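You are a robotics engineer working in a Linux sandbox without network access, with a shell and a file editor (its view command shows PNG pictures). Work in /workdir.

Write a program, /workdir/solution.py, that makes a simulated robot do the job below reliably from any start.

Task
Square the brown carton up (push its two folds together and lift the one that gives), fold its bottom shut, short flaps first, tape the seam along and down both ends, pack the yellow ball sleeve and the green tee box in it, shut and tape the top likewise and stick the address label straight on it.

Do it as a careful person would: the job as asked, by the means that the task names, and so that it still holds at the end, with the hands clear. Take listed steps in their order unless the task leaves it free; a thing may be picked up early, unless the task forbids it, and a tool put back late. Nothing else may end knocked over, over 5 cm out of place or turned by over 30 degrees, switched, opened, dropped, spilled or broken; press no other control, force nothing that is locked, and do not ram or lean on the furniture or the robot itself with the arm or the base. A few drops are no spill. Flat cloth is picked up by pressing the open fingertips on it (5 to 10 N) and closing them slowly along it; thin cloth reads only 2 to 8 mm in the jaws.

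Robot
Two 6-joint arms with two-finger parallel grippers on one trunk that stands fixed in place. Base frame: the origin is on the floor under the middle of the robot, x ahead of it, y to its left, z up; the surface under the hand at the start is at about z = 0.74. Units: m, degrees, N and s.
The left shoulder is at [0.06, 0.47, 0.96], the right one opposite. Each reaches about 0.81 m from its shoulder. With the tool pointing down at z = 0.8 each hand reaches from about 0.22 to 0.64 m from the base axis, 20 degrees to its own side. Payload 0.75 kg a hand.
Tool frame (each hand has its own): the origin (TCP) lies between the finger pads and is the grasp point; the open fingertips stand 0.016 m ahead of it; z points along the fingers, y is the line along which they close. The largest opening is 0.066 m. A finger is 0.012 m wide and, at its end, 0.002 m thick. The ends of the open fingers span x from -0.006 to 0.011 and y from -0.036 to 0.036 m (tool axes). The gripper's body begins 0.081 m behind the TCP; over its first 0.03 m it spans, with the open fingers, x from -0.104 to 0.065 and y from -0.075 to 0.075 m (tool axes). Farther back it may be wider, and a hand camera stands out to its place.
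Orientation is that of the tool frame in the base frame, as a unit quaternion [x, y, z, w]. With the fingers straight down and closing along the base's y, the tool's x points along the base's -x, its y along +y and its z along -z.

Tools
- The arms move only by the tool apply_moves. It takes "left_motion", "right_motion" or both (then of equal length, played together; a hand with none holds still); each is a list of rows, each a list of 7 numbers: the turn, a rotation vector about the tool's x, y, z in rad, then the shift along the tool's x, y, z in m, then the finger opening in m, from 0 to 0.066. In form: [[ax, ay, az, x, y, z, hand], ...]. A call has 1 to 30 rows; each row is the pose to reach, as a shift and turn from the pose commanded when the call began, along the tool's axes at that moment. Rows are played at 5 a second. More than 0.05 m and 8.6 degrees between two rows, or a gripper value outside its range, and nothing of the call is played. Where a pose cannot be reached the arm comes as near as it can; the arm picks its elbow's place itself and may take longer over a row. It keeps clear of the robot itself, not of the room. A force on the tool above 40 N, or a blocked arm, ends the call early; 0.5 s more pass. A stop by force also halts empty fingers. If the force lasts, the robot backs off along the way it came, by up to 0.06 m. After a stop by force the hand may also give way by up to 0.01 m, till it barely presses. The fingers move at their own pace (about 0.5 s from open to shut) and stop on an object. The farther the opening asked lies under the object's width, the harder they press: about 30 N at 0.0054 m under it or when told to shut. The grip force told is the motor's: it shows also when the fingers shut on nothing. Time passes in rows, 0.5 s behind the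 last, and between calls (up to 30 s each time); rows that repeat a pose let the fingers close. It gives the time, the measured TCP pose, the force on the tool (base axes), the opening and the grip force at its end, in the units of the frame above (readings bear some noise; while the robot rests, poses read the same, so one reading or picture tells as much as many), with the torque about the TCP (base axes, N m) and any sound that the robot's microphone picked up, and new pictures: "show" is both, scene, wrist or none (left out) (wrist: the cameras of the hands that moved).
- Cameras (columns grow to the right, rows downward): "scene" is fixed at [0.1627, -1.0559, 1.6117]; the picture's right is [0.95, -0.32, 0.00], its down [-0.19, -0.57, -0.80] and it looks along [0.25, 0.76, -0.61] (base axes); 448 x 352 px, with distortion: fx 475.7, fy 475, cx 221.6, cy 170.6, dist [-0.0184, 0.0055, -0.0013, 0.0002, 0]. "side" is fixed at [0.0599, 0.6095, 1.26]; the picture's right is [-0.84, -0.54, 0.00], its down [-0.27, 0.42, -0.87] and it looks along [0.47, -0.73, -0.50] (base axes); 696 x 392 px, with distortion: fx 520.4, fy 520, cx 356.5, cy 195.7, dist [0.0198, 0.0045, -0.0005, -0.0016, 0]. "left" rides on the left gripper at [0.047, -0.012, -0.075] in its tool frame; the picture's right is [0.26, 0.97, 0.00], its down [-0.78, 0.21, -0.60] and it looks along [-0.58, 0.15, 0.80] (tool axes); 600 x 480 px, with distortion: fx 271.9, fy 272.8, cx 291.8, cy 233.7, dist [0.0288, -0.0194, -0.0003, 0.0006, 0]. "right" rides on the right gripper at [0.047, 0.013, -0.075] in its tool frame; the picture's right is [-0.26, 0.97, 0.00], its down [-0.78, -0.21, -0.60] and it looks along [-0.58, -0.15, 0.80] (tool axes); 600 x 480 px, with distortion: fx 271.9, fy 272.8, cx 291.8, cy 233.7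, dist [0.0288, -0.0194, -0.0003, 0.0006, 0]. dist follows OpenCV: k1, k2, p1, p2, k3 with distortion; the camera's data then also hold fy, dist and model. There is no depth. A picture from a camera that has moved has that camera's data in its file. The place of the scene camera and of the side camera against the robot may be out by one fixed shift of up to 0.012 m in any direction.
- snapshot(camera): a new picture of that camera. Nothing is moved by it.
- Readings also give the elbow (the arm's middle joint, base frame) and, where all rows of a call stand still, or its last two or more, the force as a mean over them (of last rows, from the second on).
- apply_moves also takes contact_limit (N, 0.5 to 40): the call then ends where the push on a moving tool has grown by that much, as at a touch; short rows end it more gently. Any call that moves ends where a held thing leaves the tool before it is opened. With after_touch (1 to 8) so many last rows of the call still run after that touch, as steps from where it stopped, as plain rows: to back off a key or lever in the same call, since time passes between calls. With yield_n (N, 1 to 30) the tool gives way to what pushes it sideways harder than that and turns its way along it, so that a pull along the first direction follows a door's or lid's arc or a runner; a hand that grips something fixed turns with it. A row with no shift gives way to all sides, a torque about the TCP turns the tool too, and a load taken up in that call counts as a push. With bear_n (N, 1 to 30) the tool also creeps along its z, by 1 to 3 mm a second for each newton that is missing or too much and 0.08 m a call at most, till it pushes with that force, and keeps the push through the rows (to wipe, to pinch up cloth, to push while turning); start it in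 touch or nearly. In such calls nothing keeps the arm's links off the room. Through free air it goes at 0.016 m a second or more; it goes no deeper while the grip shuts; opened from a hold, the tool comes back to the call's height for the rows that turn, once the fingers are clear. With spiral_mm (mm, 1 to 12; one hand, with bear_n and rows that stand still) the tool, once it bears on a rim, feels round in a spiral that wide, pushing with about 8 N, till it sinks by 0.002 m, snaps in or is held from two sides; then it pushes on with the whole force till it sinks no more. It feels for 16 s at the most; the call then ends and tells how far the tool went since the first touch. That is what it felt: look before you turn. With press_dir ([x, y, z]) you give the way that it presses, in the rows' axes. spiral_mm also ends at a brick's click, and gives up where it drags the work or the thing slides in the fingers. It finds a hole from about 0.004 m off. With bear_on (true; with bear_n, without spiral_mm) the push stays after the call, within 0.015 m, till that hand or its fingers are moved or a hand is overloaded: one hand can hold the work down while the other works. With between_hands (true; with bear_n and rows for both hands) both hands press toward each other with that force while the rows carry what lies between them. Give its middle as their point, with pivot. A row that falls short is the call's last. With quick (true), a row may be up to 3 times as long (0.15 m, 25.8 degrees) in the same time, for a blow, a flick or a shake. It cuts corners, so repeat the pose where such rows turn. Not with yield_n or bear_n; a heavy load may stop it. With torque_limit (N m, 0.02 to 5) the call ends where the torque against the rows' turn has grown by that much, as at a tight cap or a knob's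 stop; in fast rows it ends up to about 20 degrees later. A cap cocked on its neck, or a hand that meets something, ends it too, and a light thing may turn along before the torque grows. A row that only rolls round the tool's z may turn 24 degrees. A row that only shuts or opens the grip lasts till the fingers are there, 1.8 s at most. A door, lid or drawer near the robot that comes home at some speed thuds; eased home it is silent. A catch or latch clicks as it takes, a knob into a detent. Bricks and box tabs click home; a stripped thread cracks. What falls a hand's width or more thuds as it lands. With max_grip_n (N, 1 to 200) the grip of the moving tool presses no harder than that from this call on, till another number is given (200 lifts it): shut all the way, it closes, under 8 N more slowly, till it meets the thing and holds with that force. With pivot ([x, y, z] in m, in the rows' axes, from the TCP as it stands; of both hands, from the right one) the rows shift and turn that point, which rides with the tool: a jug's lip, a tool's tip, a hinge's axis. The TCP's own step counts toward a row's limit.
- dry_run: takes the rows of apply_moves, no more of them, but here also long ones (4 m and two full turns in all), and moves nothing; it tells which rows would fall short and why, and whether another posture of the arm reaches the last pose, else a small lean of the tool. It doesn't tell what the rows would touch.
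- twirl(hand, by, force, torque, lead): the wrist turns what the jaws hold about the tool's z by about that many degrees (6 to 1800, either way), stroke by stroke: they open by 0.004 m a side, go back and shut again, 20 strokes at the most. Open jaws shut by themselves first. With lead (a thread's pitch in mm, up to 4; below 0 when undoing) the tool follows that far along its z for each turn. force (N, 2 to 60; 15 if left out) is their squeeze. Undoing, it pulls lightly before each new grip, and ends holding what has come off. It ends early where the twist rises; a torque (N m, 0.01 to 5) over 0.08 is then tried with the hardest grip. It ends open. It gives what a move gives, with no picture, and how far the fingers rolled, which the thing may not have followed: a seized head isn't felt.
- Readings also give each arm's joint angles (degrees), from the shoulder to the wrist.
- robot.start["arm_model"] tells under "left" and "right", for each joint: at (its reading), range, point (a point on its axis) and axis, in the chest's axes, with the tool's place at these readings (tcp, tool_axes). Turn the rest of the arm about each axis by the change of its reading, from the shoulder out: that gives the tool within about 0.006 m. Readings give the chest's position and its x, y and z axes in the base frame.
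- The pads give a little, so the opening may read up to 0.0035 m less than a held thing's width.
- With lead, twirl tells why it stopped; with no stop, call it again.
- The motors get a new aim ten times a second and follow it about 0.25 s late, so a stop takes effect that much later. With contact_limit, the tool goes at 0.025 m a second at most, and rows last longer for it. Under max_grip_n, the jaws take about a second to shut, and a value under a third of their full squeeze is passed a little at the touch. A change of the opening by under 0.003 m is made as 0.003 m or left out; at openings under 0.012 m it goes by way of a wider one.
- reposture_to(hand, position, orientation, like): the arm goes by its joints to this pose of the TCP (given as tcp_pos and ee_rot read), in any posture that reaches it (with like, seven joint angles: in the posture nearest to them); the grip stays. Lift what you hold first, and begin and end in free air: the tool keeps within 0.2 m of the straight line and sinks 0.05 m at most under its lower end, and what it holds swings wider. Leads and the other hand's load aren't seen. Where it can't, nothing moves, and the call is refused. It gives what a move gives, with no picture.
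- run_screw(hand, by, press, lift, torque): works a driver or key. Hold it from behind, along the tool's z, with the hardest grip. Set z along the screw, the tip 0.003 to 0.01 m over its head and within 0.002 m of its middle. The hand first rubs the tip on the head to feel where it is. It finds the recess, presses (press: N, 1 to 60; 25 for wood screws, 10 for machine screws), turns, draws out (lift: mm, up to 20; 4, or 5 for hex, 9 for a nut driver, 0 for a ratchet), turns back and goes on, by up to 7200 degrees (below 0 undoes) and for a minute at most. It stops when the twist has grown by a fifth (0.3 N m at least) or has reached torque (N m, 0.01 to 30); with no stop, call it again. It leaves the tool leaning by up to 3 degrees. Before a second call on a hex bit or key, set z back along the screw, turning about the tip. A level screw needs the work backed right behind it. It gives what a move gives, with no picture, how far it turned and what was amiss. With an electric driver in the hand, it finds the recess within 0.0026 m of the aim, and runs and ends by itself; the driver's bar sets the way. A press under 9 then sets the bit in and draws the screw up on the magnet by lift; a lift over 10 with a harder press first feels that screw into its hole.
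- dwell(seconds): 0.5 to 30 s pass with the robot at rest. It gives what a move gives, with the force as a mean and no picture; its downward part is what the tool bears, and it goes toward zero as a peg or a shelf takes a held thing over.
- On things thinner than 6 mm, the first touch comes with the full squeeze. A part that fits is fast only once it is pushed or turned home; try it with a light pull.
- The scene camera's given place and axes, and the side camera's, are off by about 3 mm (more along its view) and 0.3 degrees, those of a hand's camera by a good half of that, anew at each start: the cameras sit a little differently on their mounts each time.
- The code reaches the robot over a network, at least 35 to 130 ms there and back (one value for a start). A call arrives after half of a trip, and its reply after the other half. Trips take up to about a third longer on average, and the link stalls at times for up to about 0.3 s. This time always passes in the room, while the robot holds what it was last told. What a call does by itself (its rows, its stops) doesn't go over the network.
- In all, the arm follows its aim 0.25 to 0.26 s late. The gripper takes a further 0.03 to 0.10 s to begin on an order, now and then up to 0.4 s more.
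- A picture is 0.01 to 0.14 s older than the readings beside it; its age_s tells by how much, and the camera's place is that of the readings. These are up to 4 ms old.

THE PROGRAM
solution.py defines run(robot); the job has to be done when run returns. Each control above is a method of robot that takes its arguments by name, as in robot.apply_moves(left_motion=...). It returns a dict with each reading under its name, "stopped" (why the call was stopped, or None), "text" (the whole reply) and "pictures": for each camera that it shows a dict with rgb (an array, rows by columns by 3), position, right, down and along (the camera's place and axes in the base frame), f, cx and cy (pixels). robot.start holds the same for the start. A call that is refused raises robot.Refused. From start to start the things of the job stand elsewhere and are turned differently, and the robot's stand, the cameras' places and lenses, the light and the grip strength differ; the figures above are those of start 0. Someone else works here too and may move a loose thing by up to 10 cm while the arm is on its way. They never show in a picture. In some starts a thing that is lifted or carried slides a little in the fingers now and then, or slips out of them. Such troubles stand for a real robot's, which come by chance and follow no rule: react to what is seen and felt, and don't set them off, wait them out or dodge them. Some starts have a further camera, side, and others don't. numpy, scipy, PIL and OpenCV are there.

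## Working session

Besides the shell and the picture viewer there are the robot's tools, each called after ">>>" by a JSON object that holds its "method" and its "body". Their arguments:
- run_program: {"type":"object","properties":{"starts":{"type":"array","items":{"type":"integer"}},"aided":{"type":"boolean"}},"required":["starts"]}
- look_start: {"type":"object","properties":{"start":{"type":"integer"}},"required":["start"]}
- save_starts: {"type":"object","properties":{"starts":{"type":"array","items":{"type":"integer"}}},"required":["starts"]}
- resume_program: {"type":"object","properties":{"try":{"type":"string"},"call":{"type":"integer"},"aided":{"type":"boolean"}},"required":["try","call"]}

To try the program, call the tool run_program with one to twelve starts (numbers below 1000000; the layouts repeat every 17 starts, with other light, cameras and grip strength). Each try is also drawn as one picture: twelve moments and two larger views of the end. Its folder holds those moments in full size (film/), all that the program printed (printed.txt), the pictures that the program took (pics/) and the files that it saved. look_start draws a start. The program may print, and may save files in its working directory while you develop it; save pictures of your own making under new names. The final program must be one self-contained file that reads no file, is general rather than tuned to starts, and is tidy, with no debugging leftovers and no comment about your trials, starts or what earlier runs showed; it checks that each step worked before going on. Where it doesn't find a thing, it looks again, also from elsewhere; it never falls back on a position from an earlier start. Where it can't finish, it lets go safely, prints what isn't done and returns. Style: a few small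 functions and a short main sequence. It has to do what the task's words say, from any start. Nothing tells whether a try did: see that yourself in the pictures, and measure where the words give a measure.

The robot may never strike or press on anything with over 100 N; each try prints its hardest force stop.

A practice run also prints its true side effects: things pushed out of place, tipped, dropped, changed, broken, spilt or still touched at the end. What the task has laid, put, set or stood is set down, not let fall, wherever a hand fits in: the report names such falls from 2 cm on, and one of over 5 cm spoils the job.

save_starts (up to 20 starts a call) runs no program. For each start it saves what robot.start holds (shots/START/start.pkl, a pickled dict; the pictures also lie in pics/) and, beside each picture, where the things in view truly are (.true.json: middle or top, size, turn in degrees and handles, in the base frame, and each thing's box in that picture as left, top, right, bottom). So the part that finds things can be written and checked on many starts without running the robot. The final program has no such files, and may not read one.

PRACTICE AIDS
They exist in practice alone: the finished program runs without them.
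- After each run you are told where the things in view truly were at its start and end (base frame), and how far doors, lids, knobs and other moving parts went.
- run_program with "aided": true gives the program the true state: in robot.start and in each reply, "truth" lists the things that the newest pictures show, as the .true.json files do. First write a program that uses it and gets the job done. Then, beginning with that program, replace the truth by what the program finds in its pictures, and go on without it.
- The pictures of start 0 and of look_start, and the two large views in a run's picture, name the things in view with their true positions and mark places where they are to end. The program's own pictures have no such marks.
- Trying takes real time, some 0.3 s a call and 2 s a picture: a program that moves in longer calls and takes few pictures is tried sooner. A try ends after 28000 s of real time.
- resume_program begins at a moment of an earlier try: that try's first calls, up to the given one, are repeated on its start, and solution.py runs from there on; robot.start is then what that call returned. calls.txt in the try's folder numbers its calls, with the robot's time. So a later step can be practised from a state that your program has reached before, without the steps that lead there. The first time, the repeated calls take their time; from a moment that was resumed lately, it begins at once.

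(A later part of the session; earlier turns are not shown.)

```bash
cd /workdir/new && cat d_things.py
```

```text
# ---------------------------------------------------------------- the things of the job

BROWN = Colour((0.21, 0.3, -0.55), (0.11, 0.16, 0.8), (1, 1, 0))
YELLOW = Colour((0.02, 1.1, -0.35), (0.15, 0.55, 1), (0, 0.5, 0))
GREEN = Colour((-0.53, 0.26, -0.85), (0.35, 0.28, 1.2), (-1, 0, 0))
RUST = Colour((0.7, 0.4, -0.8), (0.55, 0.8, 1), (0.5, 0.2, 0))
RED = Colour((1.1, 0.15, -0.9), (0.5, 0.4, 1), (1, 0, 0))
SLATE = Colour((-0.06, -0.11, -1.0), (0.1, 0.12, 0.7), (0, 0, -0.5))
WHITE = Colour((0, -0.02, 0.2), (0.08, 0.1, 0.5), (-0.5, -0.5, 0.4))
LENGTH, WIDTH, HEIGHT, FLAP, CARD = 0.21, 0.15, 0.101, 0.0755, 0.003
TOP = HEIGHT / 2 + CARD
LABEL = np.array([0.095, 0.06, 0.0004])
ROLLER, ROLLER_RADIUS = np.array([0.1415, -0.0505, 0]), 0.012

# How far a thing may be from where it is thought to be: three shifts, three turns, a carton's skew and four folds.
SLIDING = np.r_[0.02, 0.02, 0, 0, 0, 0.2, np.zeros(5)]
RACKING = SLIDING + np.r_[np.zeros(6), 8, np.zeros(4)]
FLAPPING = RACKING + np.r_[np.zeros(7), [6] * 4]
HELD = np.r_[[0.005] * 3, [0.06] * 3, np.zeros(5)]


class Thing:
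    """Something made of boxes, told by the colour of all but the `dull` ones and by `marks`, each a colour and boxes.

    No outline shows against its `vague` boxes. Unless it is held, it rests at the height `floor`."""

    def __init__(self, name, colour, boxes, dull=(), marks=(), vague=(), mass=0.0):
        self.name, self.colour, self.bright, self.dull, self.marks = name, colour, list(boxes), list(dull), marks
        self.T, self.floor, self.spread, self.vague, self.mass = np.eye(4), TABLE, SLIDING, vague, mass

    def parts(self):
        return self.bright + self.dull

    def boxes(self):
        return carried(self.T, self.parts())

    def looks(self):
        return carried(self.T, self.bright)

    def patches(self):
        return [(self.colour, self.looks()), *[(colour, carried(self.T, boxes)) for colour, boxes in self.marks]]

    def grounded(self):
        if self.floor:
            self.T = moved(self.T, (self.floor - corners(self.boxes())[:, 2].min()) * Z)
        return self

    def placed(self, T, **changes):
        """A copy of it at another pose."""
        other = copy.copy(self)
        vars(other).update(changes, T=T)
        return other.grounded()

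    def become(self, other):
        vars(self).update(vars(other))

    def guises(self):
        """Copies of it in the other states in which a mishap may leave it."""
        return []

    def varied(self, x, **changes):
        return self.placed(swung(moved(self.T, x[:3]), turned(x[3:6])), **changes)


def standing(x, y):
    return pose([x, y, TABLE], axes(Z, x=Y))


class Carton(Thing):
    """Its frame has x along the seam and z toward the upper flaps. Sides 0 and 1 are its ends (+x, -x), 2 and 3 its
    long sides (+y, -y). `skew` is the angle between its walls; a flap's fold is 0 when open and 90 when shut."""

    def __init__(self):
        super().__init__("carton", BROWN, [])
        self.T, self.skew, self.upper, self.lower = pose(R=axes(-X, x=Y)), 2.0, np.zeros(4), np.zeros(4)

    def wall(self, side):
        """A frame at the middle of a wall's inner face, with x along it and y inward."""
        across = heading(self.skew)
        middle = (LENGTH * X, -LENGTH * X, WIDTH * across, -WIDTH * across)[side] / 2
        return pose(middle, rot(Z, (self.skew, self.skew + 180, 180, 0)[side]))

    def crease(self, side, fold=0.0, up=1):
        """A flap's frame, with x along its crease, z toward its end and y to its inner side."""
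        return self.wall(side) @ pose(up * (HEIGHT / 2 - 0.004 * (side < 2)) * Z, rot(Y, 90 - 90 * up) @ rot(X, -fold))

    def flap(self, side, fold=None):
        """An upper flap's frame in the room."""
        return self.T @ self.crease(side, self.upper[side] if fold is None else fold)

    def parts(self, but=None):
        out = []
        for side, half in enumerate((WIDTH / 2, WIDTH / 2, LENGTH / 2, LENGTH / 2)):
            flap = [block([0.004 * (side < 2) - half, -CARD, 0], [half - 0.004 * (side < 2), 0, FLAP])]
            out += carried(self.wall(side), [block([-half, -CARD, -HEIGHT / 2], [half, 0, HEIGHT / 2])])
            out += carried(self.crease(side, self.lower[side], -1), flap)
            out += carried(self.crease(side, self.upper[side]), flap * (side != but))
        return out

    def looks(self):
        return self.boxes()

    def varied(self, x):
        return super().varied(x, skew=self.skew + x[6], upper=self.upper + x[7:])

    def guises(self):
        if self.lower.any() or self.upper.max() > 12:
            return []
        lying = [self.placed(pose(self.T[:3, 3], axes(-X, x=Y)), skew=skew, upper=np.zeros(4)) for skew in (2.0, 45.0, 80.0)]
        return lying + [self.placed(standing(*self.T[:2, 3]), skew=skew) for skew in (80.0, 100.0)]

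    def skewed(self, skew):
        """A copy with another skew, with side 2 where it is."""
        return self.placed(self.T @ pose(WIDTH / 2 * (heading(self.skew) - heading(skew))), skew=skew)


class Cuboid(Thing):
    def __init__(self, name, colour, *size):
        super().__init__(name, colour, [(np.eye(4), np.array(size) / 2)])

    def guises(self):
        return [self.placed(self.T, bright=[(T, half[[0, 2, 1]]) for T, half in self.bright])]


def tape_gun():
    """Its frame has x from the handle to the head; it lies with z up."""
    roll = [(pose([0.036, 0.008, -0.001], rot(Z, a)), np.array([0.0505, 0.0135, 0.0235])) for a in range(0, 180, 30)]
    handle, head = block([-0.1515, -0.0275, -0.014], [-0.027, -0.0075, 0.013]), block([0.06, -0.063, -0.029], [0.154, -0.02, 0.029])
    tape, plate = (pose([0.11, 0, 0], rot(Z, -48)), np.array([0.057, 0.002, 0.025])), block([-0.04, -0.03, -0.029], [0, 0.01, -0.025])
    return Thing("tape gun", RUST, [handle, *roll], [head], [(RED, [handle])], [head, tape, plate], mass=0.45)


def label_feeder():
    """Its frame is that of the label on it, with x from the label's free end to its far end."""
    body, back = (block([x, -0.059, -0.075], [0.095, 0.059, -0.001]) for x in (-0.013, 0.05))
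    sides = [block([-0.013, k * 0.033, -0.04], [0.05, k * 0.059, -0.001]) for k in (1, -1)]
    return Thing("label feeder", WHITE, [(np.eye(4), LABEL / 2)], [body], [(SLATE, [back]), (SLATE, sides)])


def refine(views, things, others, slack):
    """The views, shifted by about `slack` at most, and the things, varied, so that they fit; and the share that does."""
    def scene(x):
        changes, shifts = np.split(x, [len(SLIDING) * len(things)])
        return ([view.posed(moved(view.T, shift)) for view, shift in zip(views, shifts.reshape(-1, 3))],
                [thing.varied(change) for thing, change in zip(things, np.split(changes, len(things)))])

    spread = np.concatenate([thing.spread if thing.floor else HELD for thing in things] + [np.full(3 * len(views), slack)])
    x, share = fit(scene, np.zeros(len(spread)), spread, others)
    return *scene(x), share


def swivelled(views, thing, tcp, others):
    """About the pose in which a held thing is seen, as it may have swivelled between the pads."""
    poses = [tcp @ pose(R=rot(Y, a)) @ inv(tcp) @ thing.T for a in (0, -10, 10, -20, 20, -30)]
    return next((T for T in poses if refine(views, [thing.placed(T)], others, 0.003)[2] > 0.6), thing.T)


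def sight(views, things, others, reach, slack=0.003, guises=()):
    """Fit the things to the views; gives the shifted views. If need be, the first thing is searched for within `reach`,
    also in other guises."""
    shifted, seen, share = refine(views, things, others, slack)
    for guess in [things[0], *guises, things[0], things[0]]:
        if share > (0.92 if guises else 0.8):
            break
        change = search(views, guess.patches(), guess.T[:3, 3], reach)
        second = refine(views, [guess.placed(change @ guess.T), *things[1:]], others, slack)
        if second[2] > share + (0.05 if guess is things[0] else 0.1):
            shifted, seen, share = second
        elif min(share, second[2]) > 0.7 and not guises:
            break
    if share < 0.55:
        raise Failed(f"the {things[0].name} is not to be seen")
    for thing, better in zip(things, seen):
        thing.become(better)
    return shifted


# ---------------------------------------------------------------- looking round

SURVEY = {"left": [[0, 4, 77, 20, 105, 7], [10, 12, 112, 86, 57, 0], [60, -16, 146, 36, -27, 126], [70, 15, 69, -20, 62, 86],
                   [56, 48, 37, -30, 56, -64], [70, 31, 48, -25, 76, -122], [58, 12, 84, -21, 68, -93],
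                   [20, 28, 100, -86, -57, -143], [50, 18, 128, 55, -48, -149], [39, 9, 132, -73, -43, 129],
                   [70, 21, 104, 83, -37, 52]],
          "right": [[-9, -13, 98, -13, 77, -114], [-11, 2, 95, 37, 72, -60], [68, -35, 139, -57, 59, -25],
                    [90, 16, 87, -64, 95, -88], [53, 46, 42, -51, 88, -56], [71, 20, 72, -34, 69, -149],
                    [48, -12, 109, -22, 63, -133], [66, 10, 132, 87, -63, 129], [9, 0, 141, -91, -58, 92],
                    [55, -14, 147, 86, -23, -140], [35, 13, 101, 42, 29, 153]]}
MID_TABLE = np.array([0.55, -0.1, TABLE])
UNSEEN = [block([0.2, -1, 0.7], [1, 1, 0.83]), block([0.62, -0.6, 0.7], [1, 0.3, 1.02])]


def grid(xs, ys, z=TABLE):
    return np.array([[x, y, z] for x in xs for y in ys])


def survey(rig):
    """Views from all round, each with the joint readings at which it was taken."""
    def shot(camera):
        rig.note(rig.robot.dwell(seconds=0.5))
        return rig.shoot(rig.view(camera)), camera.arm and camera.arm.q

    shots = []
    for arm in rig.arms:
        arm.travel(HOME)
    for arm in rig.arms:
        for q in SURVEY[arm.side]:
            arm.travel(np.radians(q + RANDOM.uniform(-2, 2, 6)))
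            shots.append(shot(arm.camera))
        arm.travel(HOME)
    return shots + [shot(camera) for camera in rig.cameras]


class Calibration:
    """Finds the arms' and the cameras' errors from the shots of a survey."""

    def __init__(self, rig, shots):
        self.rig, self.shots, self.matches = rig, shots, Matches([view for view, _ in shots])
        arm = [0.045] * 6 + [0.003] * 3 + [0.006, 0.006, 0] + [0.002] * 2
        mounts = [np.array([3, 3, 5, 5, 5, 5]) * (0.0006 if camera.arm else 0.001) for camera in rig.cameras]
        self.spread = np.concatenate([arm, arm, [0.007] * 3, *mounts])
        self.x = np.zeros(len(self.spread))

    def chains(self, x):
        return {arm: Chain(arm.side, error) for arm, error in zip(self.rig.arms, (x[:14], x[14:28]))}

    def mounts(self, x):
        return {camera: moved(camera.mount @ pose(error[:3], turned(error[3:])), x[28:31] * (not camera.arm))
                for camera, error in zip(self.rig.cameras, x[31:len(self.x)].reshape(-1, 6))}

    def views(self, x):
        chains, mounts = self.chains(x), self.mounts(x)
        return [view.posed((chains[view.camera.arm].forward(q) if view.camera.arm else np.eye(4)) @ mounts[view.camera])
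                for view, q in self.shots]

    def roughly(self):
        """Make the views agree on their features."""
        for scale in (40, 28, 20, 14, 10, 7, 5, 3, 2, 1.5, 1, 1):
            self.x = solve(lambda x: self.matches.misses(self.views(x)), self.x, self.spread, scale)
        if len(self.matches.places(self.views(self.x))) < 300:
            raise Failed("the pictures have too little in common to calibrate the arms")
        return self.views(self.x)

    def finely(self, things):
        """Make them agree also on the outlines of things that lie on the table, and hand the result to the rig."""
        def scene(x):
            slid = zip(things, np.split(x[len(self.x):], len(things)))
            return self.views(x), [thing.varied(shift) for thing, shift in slid]

        spread = np.r_[self.spread, np.tile(SLIDING, len(things))]
        x, _ = fit(scene, np.r_[self.x, np.zeros(len(spread) - len(self.x))], spread, [], (6, 4, 3), self.matches.misses)
        views, chains, mounts = self.views(x), self.chains(x), self.mounts(x)
        for arm in chains:
            arm.chain = arm.calibrated = chains[arm]
        for camera in mounts:
            camera.mount = mounts[camera]
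        return views


def balance(camera, views):
    """Learn in which tint a camera shows the table."""
    top, own = grid(np.arange(0.36, 0.7, 0.01), np.arange(-0.6, 0.3, 0.01)), [v for v in views if v.camera is camera]
    tints = np.vstack([sample(view.tint, view.project(top))[view.sees(top)] for view in own])
    cast = np.median(tints[tints[:, 2] >= np.median(tints[:, 2])], 0)
    camera.white = camera.white + cast
    for view in own:
        view.tint -= cast


def anywhere(views, thing):
    """Find a thing, wherever on the table it lies."""
    thing = thing.placed(pose(MID_TABLE, thing.T[:3, :3]))
    sight(views, [thing], [], (0.35, 0.8, np.pi), slack=0)
    return thing


def table_edge(views, lines):
    """Of lines of points at the table's height, the one that all the views show as an edge."""
    def sharpness(view):
        pixels, brightness = view.project(lines), view.tint[..., 2]
        out = unit(np.gradient(pixels, axis=1) @ [[0, -1], [1, 0]] + 1e-9)
        near, far = (np.abs(sample(brightness, pixels + k * out) - sample(brightness, pixels - k * out)) for k in (1.5, 5))
        return (np.minimum(near, np.minimum(far, 0.08)) * view.sees(lines)).sum(1)

    return lines[np.argmax(sum(map(sharpness, views)))]


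def table_corner(views, things):
    """Where the table's near edge and its left end meet."""
    views = [view.without([box for thing in things for box in thing.boxes()]) for view in views]
    x, y, _ = np.array([thing.T[:3, 3] for thing in things]).T
    xs, ys = np.arange(0.2, x.min(), 0.002), np.arange(y.max() + 0.04, 0.9, 0.002)
    near = table_edge(views, np.array([grid([x], np.arange(-0.5, 0.25, 0.01)) for x in xs]))[0, 0]
    return near, table_edge(views, np.array([grid(near + np.arange(0.02, 0.4, 0.01), [y]) for y in ys]))[0, 1]


def clutter(points):
    """A box, turned and leaning as they do, round the features that stand over the table."""
    points = points[np.all((points > [0.5, -0.8, 0.83]) & (points < [1.1, 0.6, 1.15]), 1)]
    _, cell, counts = np.unique(np.round(points / 0.02), axis=0, return_inverse=True, return_counts=True)
    solid = points[counts[cell.ravel()] >= 4]
    if len(solid) < 100:
        return UNSEEN[1:]
    R = axes(np.linalg.eigh(np.cov(solid.T))[1][:, 0], y=Z)
    feet = solid - (solid[:, 2:] - TABLE) * R[:, 1] / R[2, 1]
    low, high = np.percentile(np.vstack([solid, feet]) @ R, [0.5, 99.5], axis=0)
    return carried(pose(R=R), [block(low - [0.04, 0, 0.005], high + [0.04, 0.04, 0.005])])


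def look_round(rig):
    """Calibrate the arms and the cameras, and find the things, the table's edges and what else stands about."""
    rig.furniture = FURNITURE + UNSEEN
    calibration = Calibration(rig, survey(rig))
    views = calibration.roughly()
    for camera in rig.cameras:
        balance(camera, views)
    things = [anywhere(views, thing) for thing in (
        Carton(), Cuboid("ball sleeve", YELLOW, 0.135, 0.046, 0.046), Cuboid("tee box", GREEN, 0.095, 0.05, 0.03))]
    views = calibration.finely(things)
    things = [anywhere(views, thing) for thing in [*things, label_feeder(), tape_gun()]]
    rig.carton, rig.sleeve, rig.tees, rig.feeder, rig.gun = rig.things = things
    if rig.carton.T[1, 0] < 0:
        rig.carton.T = swung(rig.carton.T, rot(Z, 180))
    rig.near_edge, rig.left_end = table_corner(views, things)
    rig.furniture = FURNITURE + clutter(calibration.matches.places(views))
```

```bash
cd /workdir/new && sed -n 1,430p e_steps.py
```

```text
# ---------------------------------------------------------------- setting down, and trying again

def from_above(*path):
    return [moved(path[0], 0.06 * Z), *path]


def put_down(arm, place):
    """Set down what the hand holds, and let go."""
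    hand = place @ pose(inv(arm.in_hand)[:3, 3], arm.taken.T)
    arm.begin(lambda: [moved(hand, 0.11 * Z), hand], margin=0.004)
    arm.move(moved(hand, 0.012 * Z), step=0.012)
    arm.leave(place)
    arm.move(moved(hand, 0.002 * Z), step=0.003)
    arm.jaws(min(arm.width + 0.025, OPEN))
    arm.shift(0.07 * Z, step=0.015)


def withdraw(arm):
    """Put back what the hand holds, and get it clear of whatever it touches."""
    arm.push = np.zeros(3)
    with suppress(Failed):
        if arm.held:
            put_down(arm, arm.origin)
        else:
            arm.let_go(np.clip(arm.width, 0.035, OPEN))


def seek(rig, thing, arms, guises=()):
    """Look for a thing with these hands, from several sides if need be."""
    for around, reach in ((80, (0.12, 0.12, 0.8)), (40, (0.3, 0.3, 1.6)), (110, (0.5, 0.5, 1.6))):
        with suppress(Failed):
            for arm in arms:
                arm.watch(thing, around)
            return rig.locate(thing, reach=reach, guises=guises)
    raise Failed(f"the {thing.name} is lost")


def strayed(rig, *things):
    """How far the first thing is from where it was thought to be, as far as the cameras show it from where they are."""
    try:
        return rig.locate(*things)
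    except Failed:
        return 0.0


def attempt(step, rig, thing, *more, arms=None):
    """Do a step on a thing; where that fails, get the hands clear, look again and begin the step anew."""
    for _ in range(6):
        try:
            return step(rig, thing, *more)
        except Failed as why:
            print(f"Beginning a step anew, as {why}.")
        for arm in arms or rig.arms:
            withdraw(arm)
        seek(rig, thing, arms or rig.arms, thing.guises())
        for arm in arms or rig.arms:
            arm.watch(rig.carton)
    return step(rig, thing, *more)


def dragging(carton, goal, x, z, lean, toward):
    """The path of a hand whose fingertips press on the carton's top, over the spot x, z, and draw it to a pose."""
    T = tool(np.r_[at(carton.T, [x, 0, z])[:2], corners(carton.boxes())[:, 2].max()], tilt(heading(toward), lean), x=-heading(toward))
    return from_above(T, goal @ inv(carton.T) @ T)


def drag(rig, carton, goal, spots):
    """Draw the carton toward a pose, with each of the hands on the best of its spots.

    The fingertips of a single hand draw best open and side by side; those of two hands are shut, so that it can turn."""
    def dislike(x, z, lean, toward):
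        return lean / 100 + 3 * (len(spots) == 1) * abs(heading(toward + 90) @ (goal - carton.T)[:3, 3])

    path, ends = partial(dragging, carton, goal), []
    for arm, option in [(arm, arm.begin(path, spots[arm], carton, OPEN * (len(spots) == 1), dislike=dislike)) for arm in spots]:
        _, start, end = path(*option)
        ends.append(moved(end, arm.press(-7 * Z, start)))
        arm.push = arm.push + 3 * (end - start)[:3, 3] / max(distance(start, end), 0.02)
    rig.together(ends, arms=spots, step=0.01)
    carton.T = goal
    for arm in spots:
        arm.lift_off()
    rig.locate(carton, reach=(0.05, 0.05, 0.4))


def brushing(rig, start, end):
    """A cost for how close the carton comes to other things on its way between two poses."""
    way = [box for s in np.linspace(0.2, 1, 5) for box in rig.carton.placed(blend(start, end, s)).boxes()]
    return lacking(gap(way, rig.furniture[1:] + rig.boxes(rig.carton)), 0.025)


def next_stop(rig, start, goal):
    """Where to draw the carton next on its way to a pose, round what is in the way."""
    direct = blend(start, goal, 0.1 / max(distance(start, goal), 0.1))
    stops = [pose(start[:3, 3] + rot(Z, a) @ (direct - start)[:3, 3], direct[:3, :3]) for a in range(-60, 61, 15)]
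    return min(stops, key=lambda stop: distance(stop, goal) / 0.05 + max(brushing(rig, start, stop), brushing(rig, goal, goal)))


def slide(rig, carton, goal, hand):
    """Bring the carton to a pose. One hand only draws it along; it takes both to turn it, as it lies flat."""
    goal, directions = carton.placed(goal).T, range(-180, 180, 45)
    ends = {arm: list(product([-0.14 * SIGN[arm.side]], (-0.03, 0.03, 0.08), (0, 15, 30), directions)) for arm in rig.arms}
    for _ in range(8):
        stop = next_stop(rig, carton.T, goal)
        if carton.skew < 10 and angle(carton.T, goal) > 6 and all(
                arm.choose(partial(dragging, carton, stop), ends[arm], carton)[0] < 1 for arm in ends):
            drag(rig, carton, stop, ends)
        elif distance(carton.T, goal) > 0.015:
            hand.other.watch(carton)
            stop = next_stop(rig, carton.T, pose(goal[:3, 3], carton.T[:3, :3]))
            drag(rig, carton, stop, {hand: list(product([0], [0], (0, 12), directions))})
        else:
            return
    raise Failed("the carton does not slide into place")


# ---------------------------------------------------------------- squaring the carton

def fold(skew):
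    """Where the fold that gives is, in the frame of the wall that lies on the table."""
    return LENGTH / 2 * X + WIDTH * heading(skew)


def on_lying(carton, tip, lean, x, sway=0.0):
    """A tool pose given in the frame of the wall that lies on the table: x toward the fold that gives, y up."""
    return carton.T @ carton.wall(2) @ pose(tip, rot(Y, sway)) @ tool(np.zeros(3), rot(Z, lean) @ -Y, x=x)


def at_low_fold(carton, off, along, sway, k):
    return on_lying(carton, np.array([-LENGTH / 2 - 0.001 - off, -CARD, along]), 45, k * Z, sway)


LOW_FOLD = list(product((0, -0.015, 0.015), (0, -20, 20), (-1, 1)))


def at_high_fold(carton, skew, off=0.0):
    return on_lying(carton, fold(skew) + [0.005 + off, 0.001, 0], -38, X)


def on_upper_wall(carton, skew, side):
    along, lean = {"left": (0.16, 35), "right": (0.04, -17)}[side]
    return on_lying(carton, fold(skew) + [-along, 0.005, 0], lean, SIGN[side] * X)


def push_folds(rig, carton):
    """Push the two folds together and lift the one that gives, till the walls stand upright."""
    left, right = rig.arms
    first = carton.skew if carton.skew > 10 else 0
    spot = left.begin(lambda *spot: from_above(at_low_fold(carton, 0.012, *spot)), LOW_FOLD, carton, 0.0, margin=0.005,
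                      dislike=lambda along, sway, _: 20 * abs(along) + abs(sway) / 50)
    right.begin(lambda: from_above(at_high_fold(carton, first, 0.012), at_high_fold(carton, 90)), work=carton, width=OPEN)
    low = moved(at_low_fold(carton, 0, *spot), left.press(-4 * Z, at_low_fold(carton, 0.012, *spot)))
    offset = np.zeros(3) if first else right.press(-4 * Z, at_high_fold(carton, 0, 0.012))
    right.move(moved(at_high_fold(carton, first, 0.012), offset), step=0.01)
    foot = (carton.T @ carton.wall(2))[:3, :3]
    for skew, force in ((0, 0), (0, 22), (0, 22), (3, 22), (10, 22), (20, 22), (40, 12), (60, 10), (75, 10), (88, 6)):
        if skew >= first:
            right.push = force * foot @ unit(-LENGTH / 2 * X - fold(skew) - 0.05 * Y * (skew > 20))
            left.push, right.push = -right.push * [1, 1, 0] - 3 * Z, right.push - 3 * Z * (skew == 0)
            rig.together(*[(low, moved(at_high_fold(carton, skew), offset))] * 2, step=0.005 if skew < 40 else 0.01)
    carton.become(carton.skewed(91))
    carton.spread = RACKING
    left.push, right.push = np.zeros(3), -2 * foot[:, 0] - 11 * Z
    rig.together(*[(left.aim, right.aim)] * 3)
    left.shift(0.015 * Z - 0.02 * foot[:, 0], step=0.005)


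def overbend(rig, carton):
    """While the left hand keeps the walls up, the right one takes over and bends them on, for they spring back."""
    left, right = rig.arms

    def top(side, skew=None):
        return on_upper_wall(carton, skew or carton.skew, side)

    left.begin(lambda: from_above(top("left")), work=carton, width=OPEN)
    if carton.skew < 75:
        raise Failed("the fold did not give")
    left.press(-10 * Z, top("left"))
    right.push = np.zeros(3)
    right.move(moved(right.aim, 0.015 * Z), moved(top("right"), 0.015 * Z), step=0.008)
    offset = right.press(-10 * Z, top("right"))
    left.lift_off()
    left.watch(carton, 100)
    for skew in (100, 110, 120, 130, 134):
        right.push = carton.T[:3, 0] - np.interp(skew, (100, 120), (10, 3)) * Z
        right.move(moved(top("right", skew), offset), step=0.01)
    right.push = np.zeros(3)
    right.move(*[moved(top("right", skew), offset) for skew in range(130, 75, -5)], step=0.01)
    carton.become(carton.skewed(80))
    right.lift_off()


def square(rig, carton):
    carton.spread = SLIDING if carton.skew < 10 else RACKING
    if carton.skew < 10:
        slide(rig, carton, rig.squaring_place, rig.right)
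    push_folds(rig, carton)
    overbend(rig, carton)
    rig.locate(carton)
    if carton.skew < 65:
        raise Failed("the carton fell flat again")


def over_edge(x, lean, k):
    """The tool's pose in a flap's frame, with the jaws over the flap's end."""
    return tool(np.array([x, -CARD / 2, FLAP - 0.028]), rot(Y, lean) @ -Z, y=k * Y)


def standing_up(carton, place, lean, k):
    """The path of the hand that takes the lying carton by its topmost flap and stands it at a place."""
    goal, hold = carton.placed(place).T, carton.crease(3) @ over_edge(0, lean, k)
    taken = carton.T @ swung(hold, rot(X, 15))
    halfway = blend(carton.T, goal, 0.4)
    halfway[2, 3] = TABLE + 0.19
    return [backed(taken, 0.06), taken, halfway @ hold, moved(goal, 0.045 * Z) @ hold, moved(goal, 0.001 * Z) @ hold]


STANDING_UP = list(product((-10, -20, -35, -50, -65), (1, -1)))


def stand_up(rig, carton):
    arm = rig.right
    if carton.T[2, 2] > 0.9:
        return
    if carton.skew < 65:
        square(rig, carton)
    path = partial(standing_up, carton, rig.bench)
    _, taken, *rest = path(*arm.begin(path, STANDING_UP, carton, 0.04, dislike=lambda lean, k: abs(lean + 20) / 100))
    arm.grasp(taken, 22, 0.001, 0.014)
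    arm.take(carton)
    arm.move(*rest, step=0.012)
    arm.leave(rig.bench)
    carton.spread = FLAPPING
    arm.let_go()


# ---------------------------------------------------------------- folding the flaps

def beside(rig, arm, side):
    """What the hand has to keep clear of while it works on a flap."""
    return arm.obstacles(rig.carton) + carried(rig.carton.T, rig.carton.parts(but=side))


def take_flap(arm, T):
    arm.grasp(T, 22, 0.001, 0.012)


def hold(rig, carton, arm, place):
    """Take the near long flap and slide the carton to a place.

    Once the carton has a floor, and so cannot tip or rack, the flap is also leant out of the short flaps' way."""
    def path(lean, k):
        hand = over_edge(0.07 * SIGN[arm.side], lean * SIGN[arm.side], k)
        there = carton.placed(place).flap(2, -6 if carton.lower.any() else None)
        return [backed(carton.flap(2) @ hand, 0.06), carton.flap(2) @ hand, there @ hand]

    option = arm.begin(path, product((15, 30, 45, 60), (1, -1)), carton, 0.035, dislike=lambda lean, k: ((lean - 35) / 60) ** 2)
    _, start, end = path(*option)
    take_flap(arm, start)
    arm.move(moved(end, 0.002 * Z), end, step=0.01)
    carton.T, carton.upper[2] = carton.placed(place).T, -2


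def crease_short(rig, carton):
    """Break the right short flap's crease by bending it in the jaws, or else a push on it would rack the walls."""
    arm = rig.right

    def bent(x, lean, k, folds):
        return [moved(carton.flap(1, a), 0.002 * Z) @ over_edge(x, lean, k) for a in folds]

    def path(x, lean, k, to):
        poses = bent(x, lean, k, np.linspace(carton.upper[1], to, 4))
        return [backed(poses[0], 0.06), *poses]

    *grip, to = arm.begin(path, product((-0.035, 0, 0.035), range(-45, 46, 15), (1, -1), (36, 42, 48)), carton, 0.035,
                          boxes=beside(rig, arm, 1), dislike=lambda x, lean, k, to: (lean / 90) ** 2 - to / 25)
    take_flap(arm, path(*grip, to)[1])
    arm.move(*bent(*grip, np.r_[np.linspace(carton.upper[1], to, 12), np.linspace(to, 20, 5)]))
    carton.upper[1] = 20
    arm.let_go()


def push_short(rig, carton, side, to):
    """Push a short flap over with the shut fingertips; gives the way back.

    They push near its end and close to the wall that is held, for there they rack the walls the least."""
    arm, near = rig.arms[side], 1 - 2 * side

    def pushing(option, folds, off=0.0):
        sway, lean, k = option
        tips = [rot(X, -a) @ [0.056 * near, -CARD - 0.002 - off, 0.063] for a in folds]
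        return [carton.skewed(90).flap(side, 0) @ tool(tip, rot(Y, -near * sway) @ tilt(Y, lean), x=k * X) for tip in tips]

    def folds(count):
        return np.linspace(min(carton.upper[side], 30), to, count)

    option = arm.begin(lambda *option: pushing(option, folds(1), 0.045) + pushing(option, folds(5)), product((18, 24), (15, 30), (1, -1)),
                       carton, 0.0, boxes=beside(rig, arm, side), dislike=lambda sway, lean, k: sway / 100)
    arm.move(*pushing(option, folds(1), 0.012))
    arm.move(*pushing(option, folds(28)), step=0.005)
    carton.become(carton.skewed(90))
    carton.upper[side] = 90
    return pushing(option, np.linspace(to, 50, 8)) + pushing(option, [40], 0.04)


def pinch_short(rig, carton):
    """Pinch the right short flap down against its wall, so that it springs back no further than shut."""
    arm = rig.right

    def path(x, sway, k):
        return [carton.flap(1, 0) @ tool(np.array([x, y, z]), rot(Y, -sway) @ -Z, x=k * X)
                for y, z in ((0.018, 0.07), (0.018, -0.026), (0, -0.026))]

    above, wide, narrow = path(*arm.begin(path, product((0.015, 0.03, 0.04, 0.05), (10, 20, 30), (1, -1)), carton, OPEN,
                                          look=False, boxes=beside(rig, arm, 1), margin=0.02))
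    arm.move(wide, step=0.008)
    with suppress(Failed):  # the flap's end slips along the pad, which the robot may take for a loss
        arm.move(*[blend(wide, narrow, s) for s in (0.25, 0.5, 0.75)], grip=[0.055, 0.045, 0.035])
    with suppress(Failed):
        arm.move(narrow, narrow, grip=0.009)
    with suppress(Failed):
        arm.jaws(0, 10)
    doubled = arm.width > 1.5 * CARD
    with suppress(Failed):
        arm.move(*[blend(narrow, wide, s) for s in (0.5, 1, 1)], grip=[0.04, 0.055, 0.055])
    arm.move(wide, above, grip=0.055)
    carton.upper[1] = 90 if doubled else 10
    if not doubled:
        raise Failed("the short flap has not gone down")


def bend_long(rig, carton, side, back_to):
    """The right hand takes a long flap by its side edge, bends it over and eases it back a way; it keeps hold."""
    arm, end = rig.right, 1 if side == 2 else -1

    def bent(lean, k, folds):
        hand = tool(np.array([end * (LENGTH / 2 - 0.023), -CARD / 2, 0.06]), rot(Y, end * lean) @ -Z, y=k * Y)
        return [carton.flap(side, a) @ hand for a in folds]

    def path(*grip):
        poses = bent(*grip, np.linspace(carton.upper[side], 78, 4))
        return [backed(poses[0], 0.06), *poses]

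    grip = arm.begin(path, product((60, 75, 90, 105), (1, -1)), carton, 0.035, boxes=beside(rig, arm, side),
                     dislike=lambda lean, k: ((lean - 90) / 60) ** 2)
    take_flap(arm, path(*grip)[1])
    if side == 2:
        carton.T = carton.placed(rig.bench).T
        arm.move(path(*grip)[1], step=0.01)
    arm.move(*bent(*grip, np.r_[np.linspace(carton.upper[side], 78, 16), np.linspace(78, back_to, 6)]))
    carton.upper[side] = back_to - 3


def on_flaps(rig, carton, way):
    """Bring the left hand over the seam; gives its poses on a way of places across and above the seam."""
    def path(lean, k):
        return [carton.T @ tool(np.array([0.065, y, TOP + z]), tilt(-X, lean), y=k * Y) for y, z in way]

    return path(*rig.left.begin(path, product((30, 40, 45), (1, -1)), carton, OPEN, dislike=lambda lean, k: -lean / 100))


def press_flaps(rig, carton, T):
    rig.left.press(-12 * Z, T)
    rig.left.jaws(0.036)
    if rig.left.press(-16 * Z, T)[2] > 0.012:
        raise Failed("the flaps do not lie flat")
    carton.upper[:] = 90


def shut_right(rig, carton):
    """Fold the right short flap in, while the left hand holds the carton."""
    if not carton.lower.any() and carton.upper[1] < 12:
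        crease_short(rig, carton)
    hold(rig, carton, rig.left, rig.bench)
    rig.right.move(*push_short(rig, carton, 1, 110), step=0.01)
    carton.upper[1] = 56
    pinch_short(rig, carton)


def shut_left(rig, carton):
    """Fold the left short flap in, and the far long flap over it, which then keeps it from coming up."""
    hold(rig, carton, rig.right, rig.bench)
    rig.left.let_go()
    way_back = push_short(rig, carton, 0, 99)
    rig.right.let_go()
    bend_long(rig, carton, 3, 33)
    rig.right.let_go()
    rig.left.move(*way_back, step=0.01)
    rig.left.watch(carton)


def shut_long(rig, carton):
    """Fold the near long flap over, and press both long flaps down with the left hand, which stays there."""
    bend_long(rig, carton, 2, 62)
    _, *over, half, flat = on_flaps(rig, carton, ((-0.027, 0.097), (-0.027, 0.055), (-0.004, 0.044), (0.002, 0.025), (0, 0.002)))
    rig.left.move(*over, step=0.008)
    rig.left.push = -6 * Z
    rig.left.move(half, step=0.004)
    rig.right.let_go(0.025)
    press_flaps(rig, carton, flat)


def shut(rig, carton):
    for step in (shut_right, shut_left, shut_long):
        attempt(step, rig, carton)


# ---------------------------------------------------------------- taping

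def take_gun(rig, gun):
    """Take the gun by the front of its handle; as it is lifted, it tips till the handle's end bears on the hand.

    It belongs where it first lay, or where someone else has put it since."""
    arm = rig.right

    def path(lean):
        T = gun.T @ pose([-0.055, -0.018, -0.003], axes(tilt(X, lean), x=-X))
        return [moved(T, 0.12 * Z), T]

    left_at = gun.T
    lifted, taken = path(*arm.begin(path, [(34,), (26,), (18,), (10,)], gun, 0.045, margin=0.002, dislike=lambda lean: -lean / 40))
    if distance(gun.T, left_at) > 0.03:
        rig.gun_place = gun.T
    arm.grasp(taken, 200, 0.012, 0.026)
    arm.take(gun)
    arm.origin, arm.in_hand = rig.gun_place, inv(pose([-0.061, -0.018, -0.005], axes(tilt(X, 38), x=-X)))
    arm.move(lifted, step=0.01)
```

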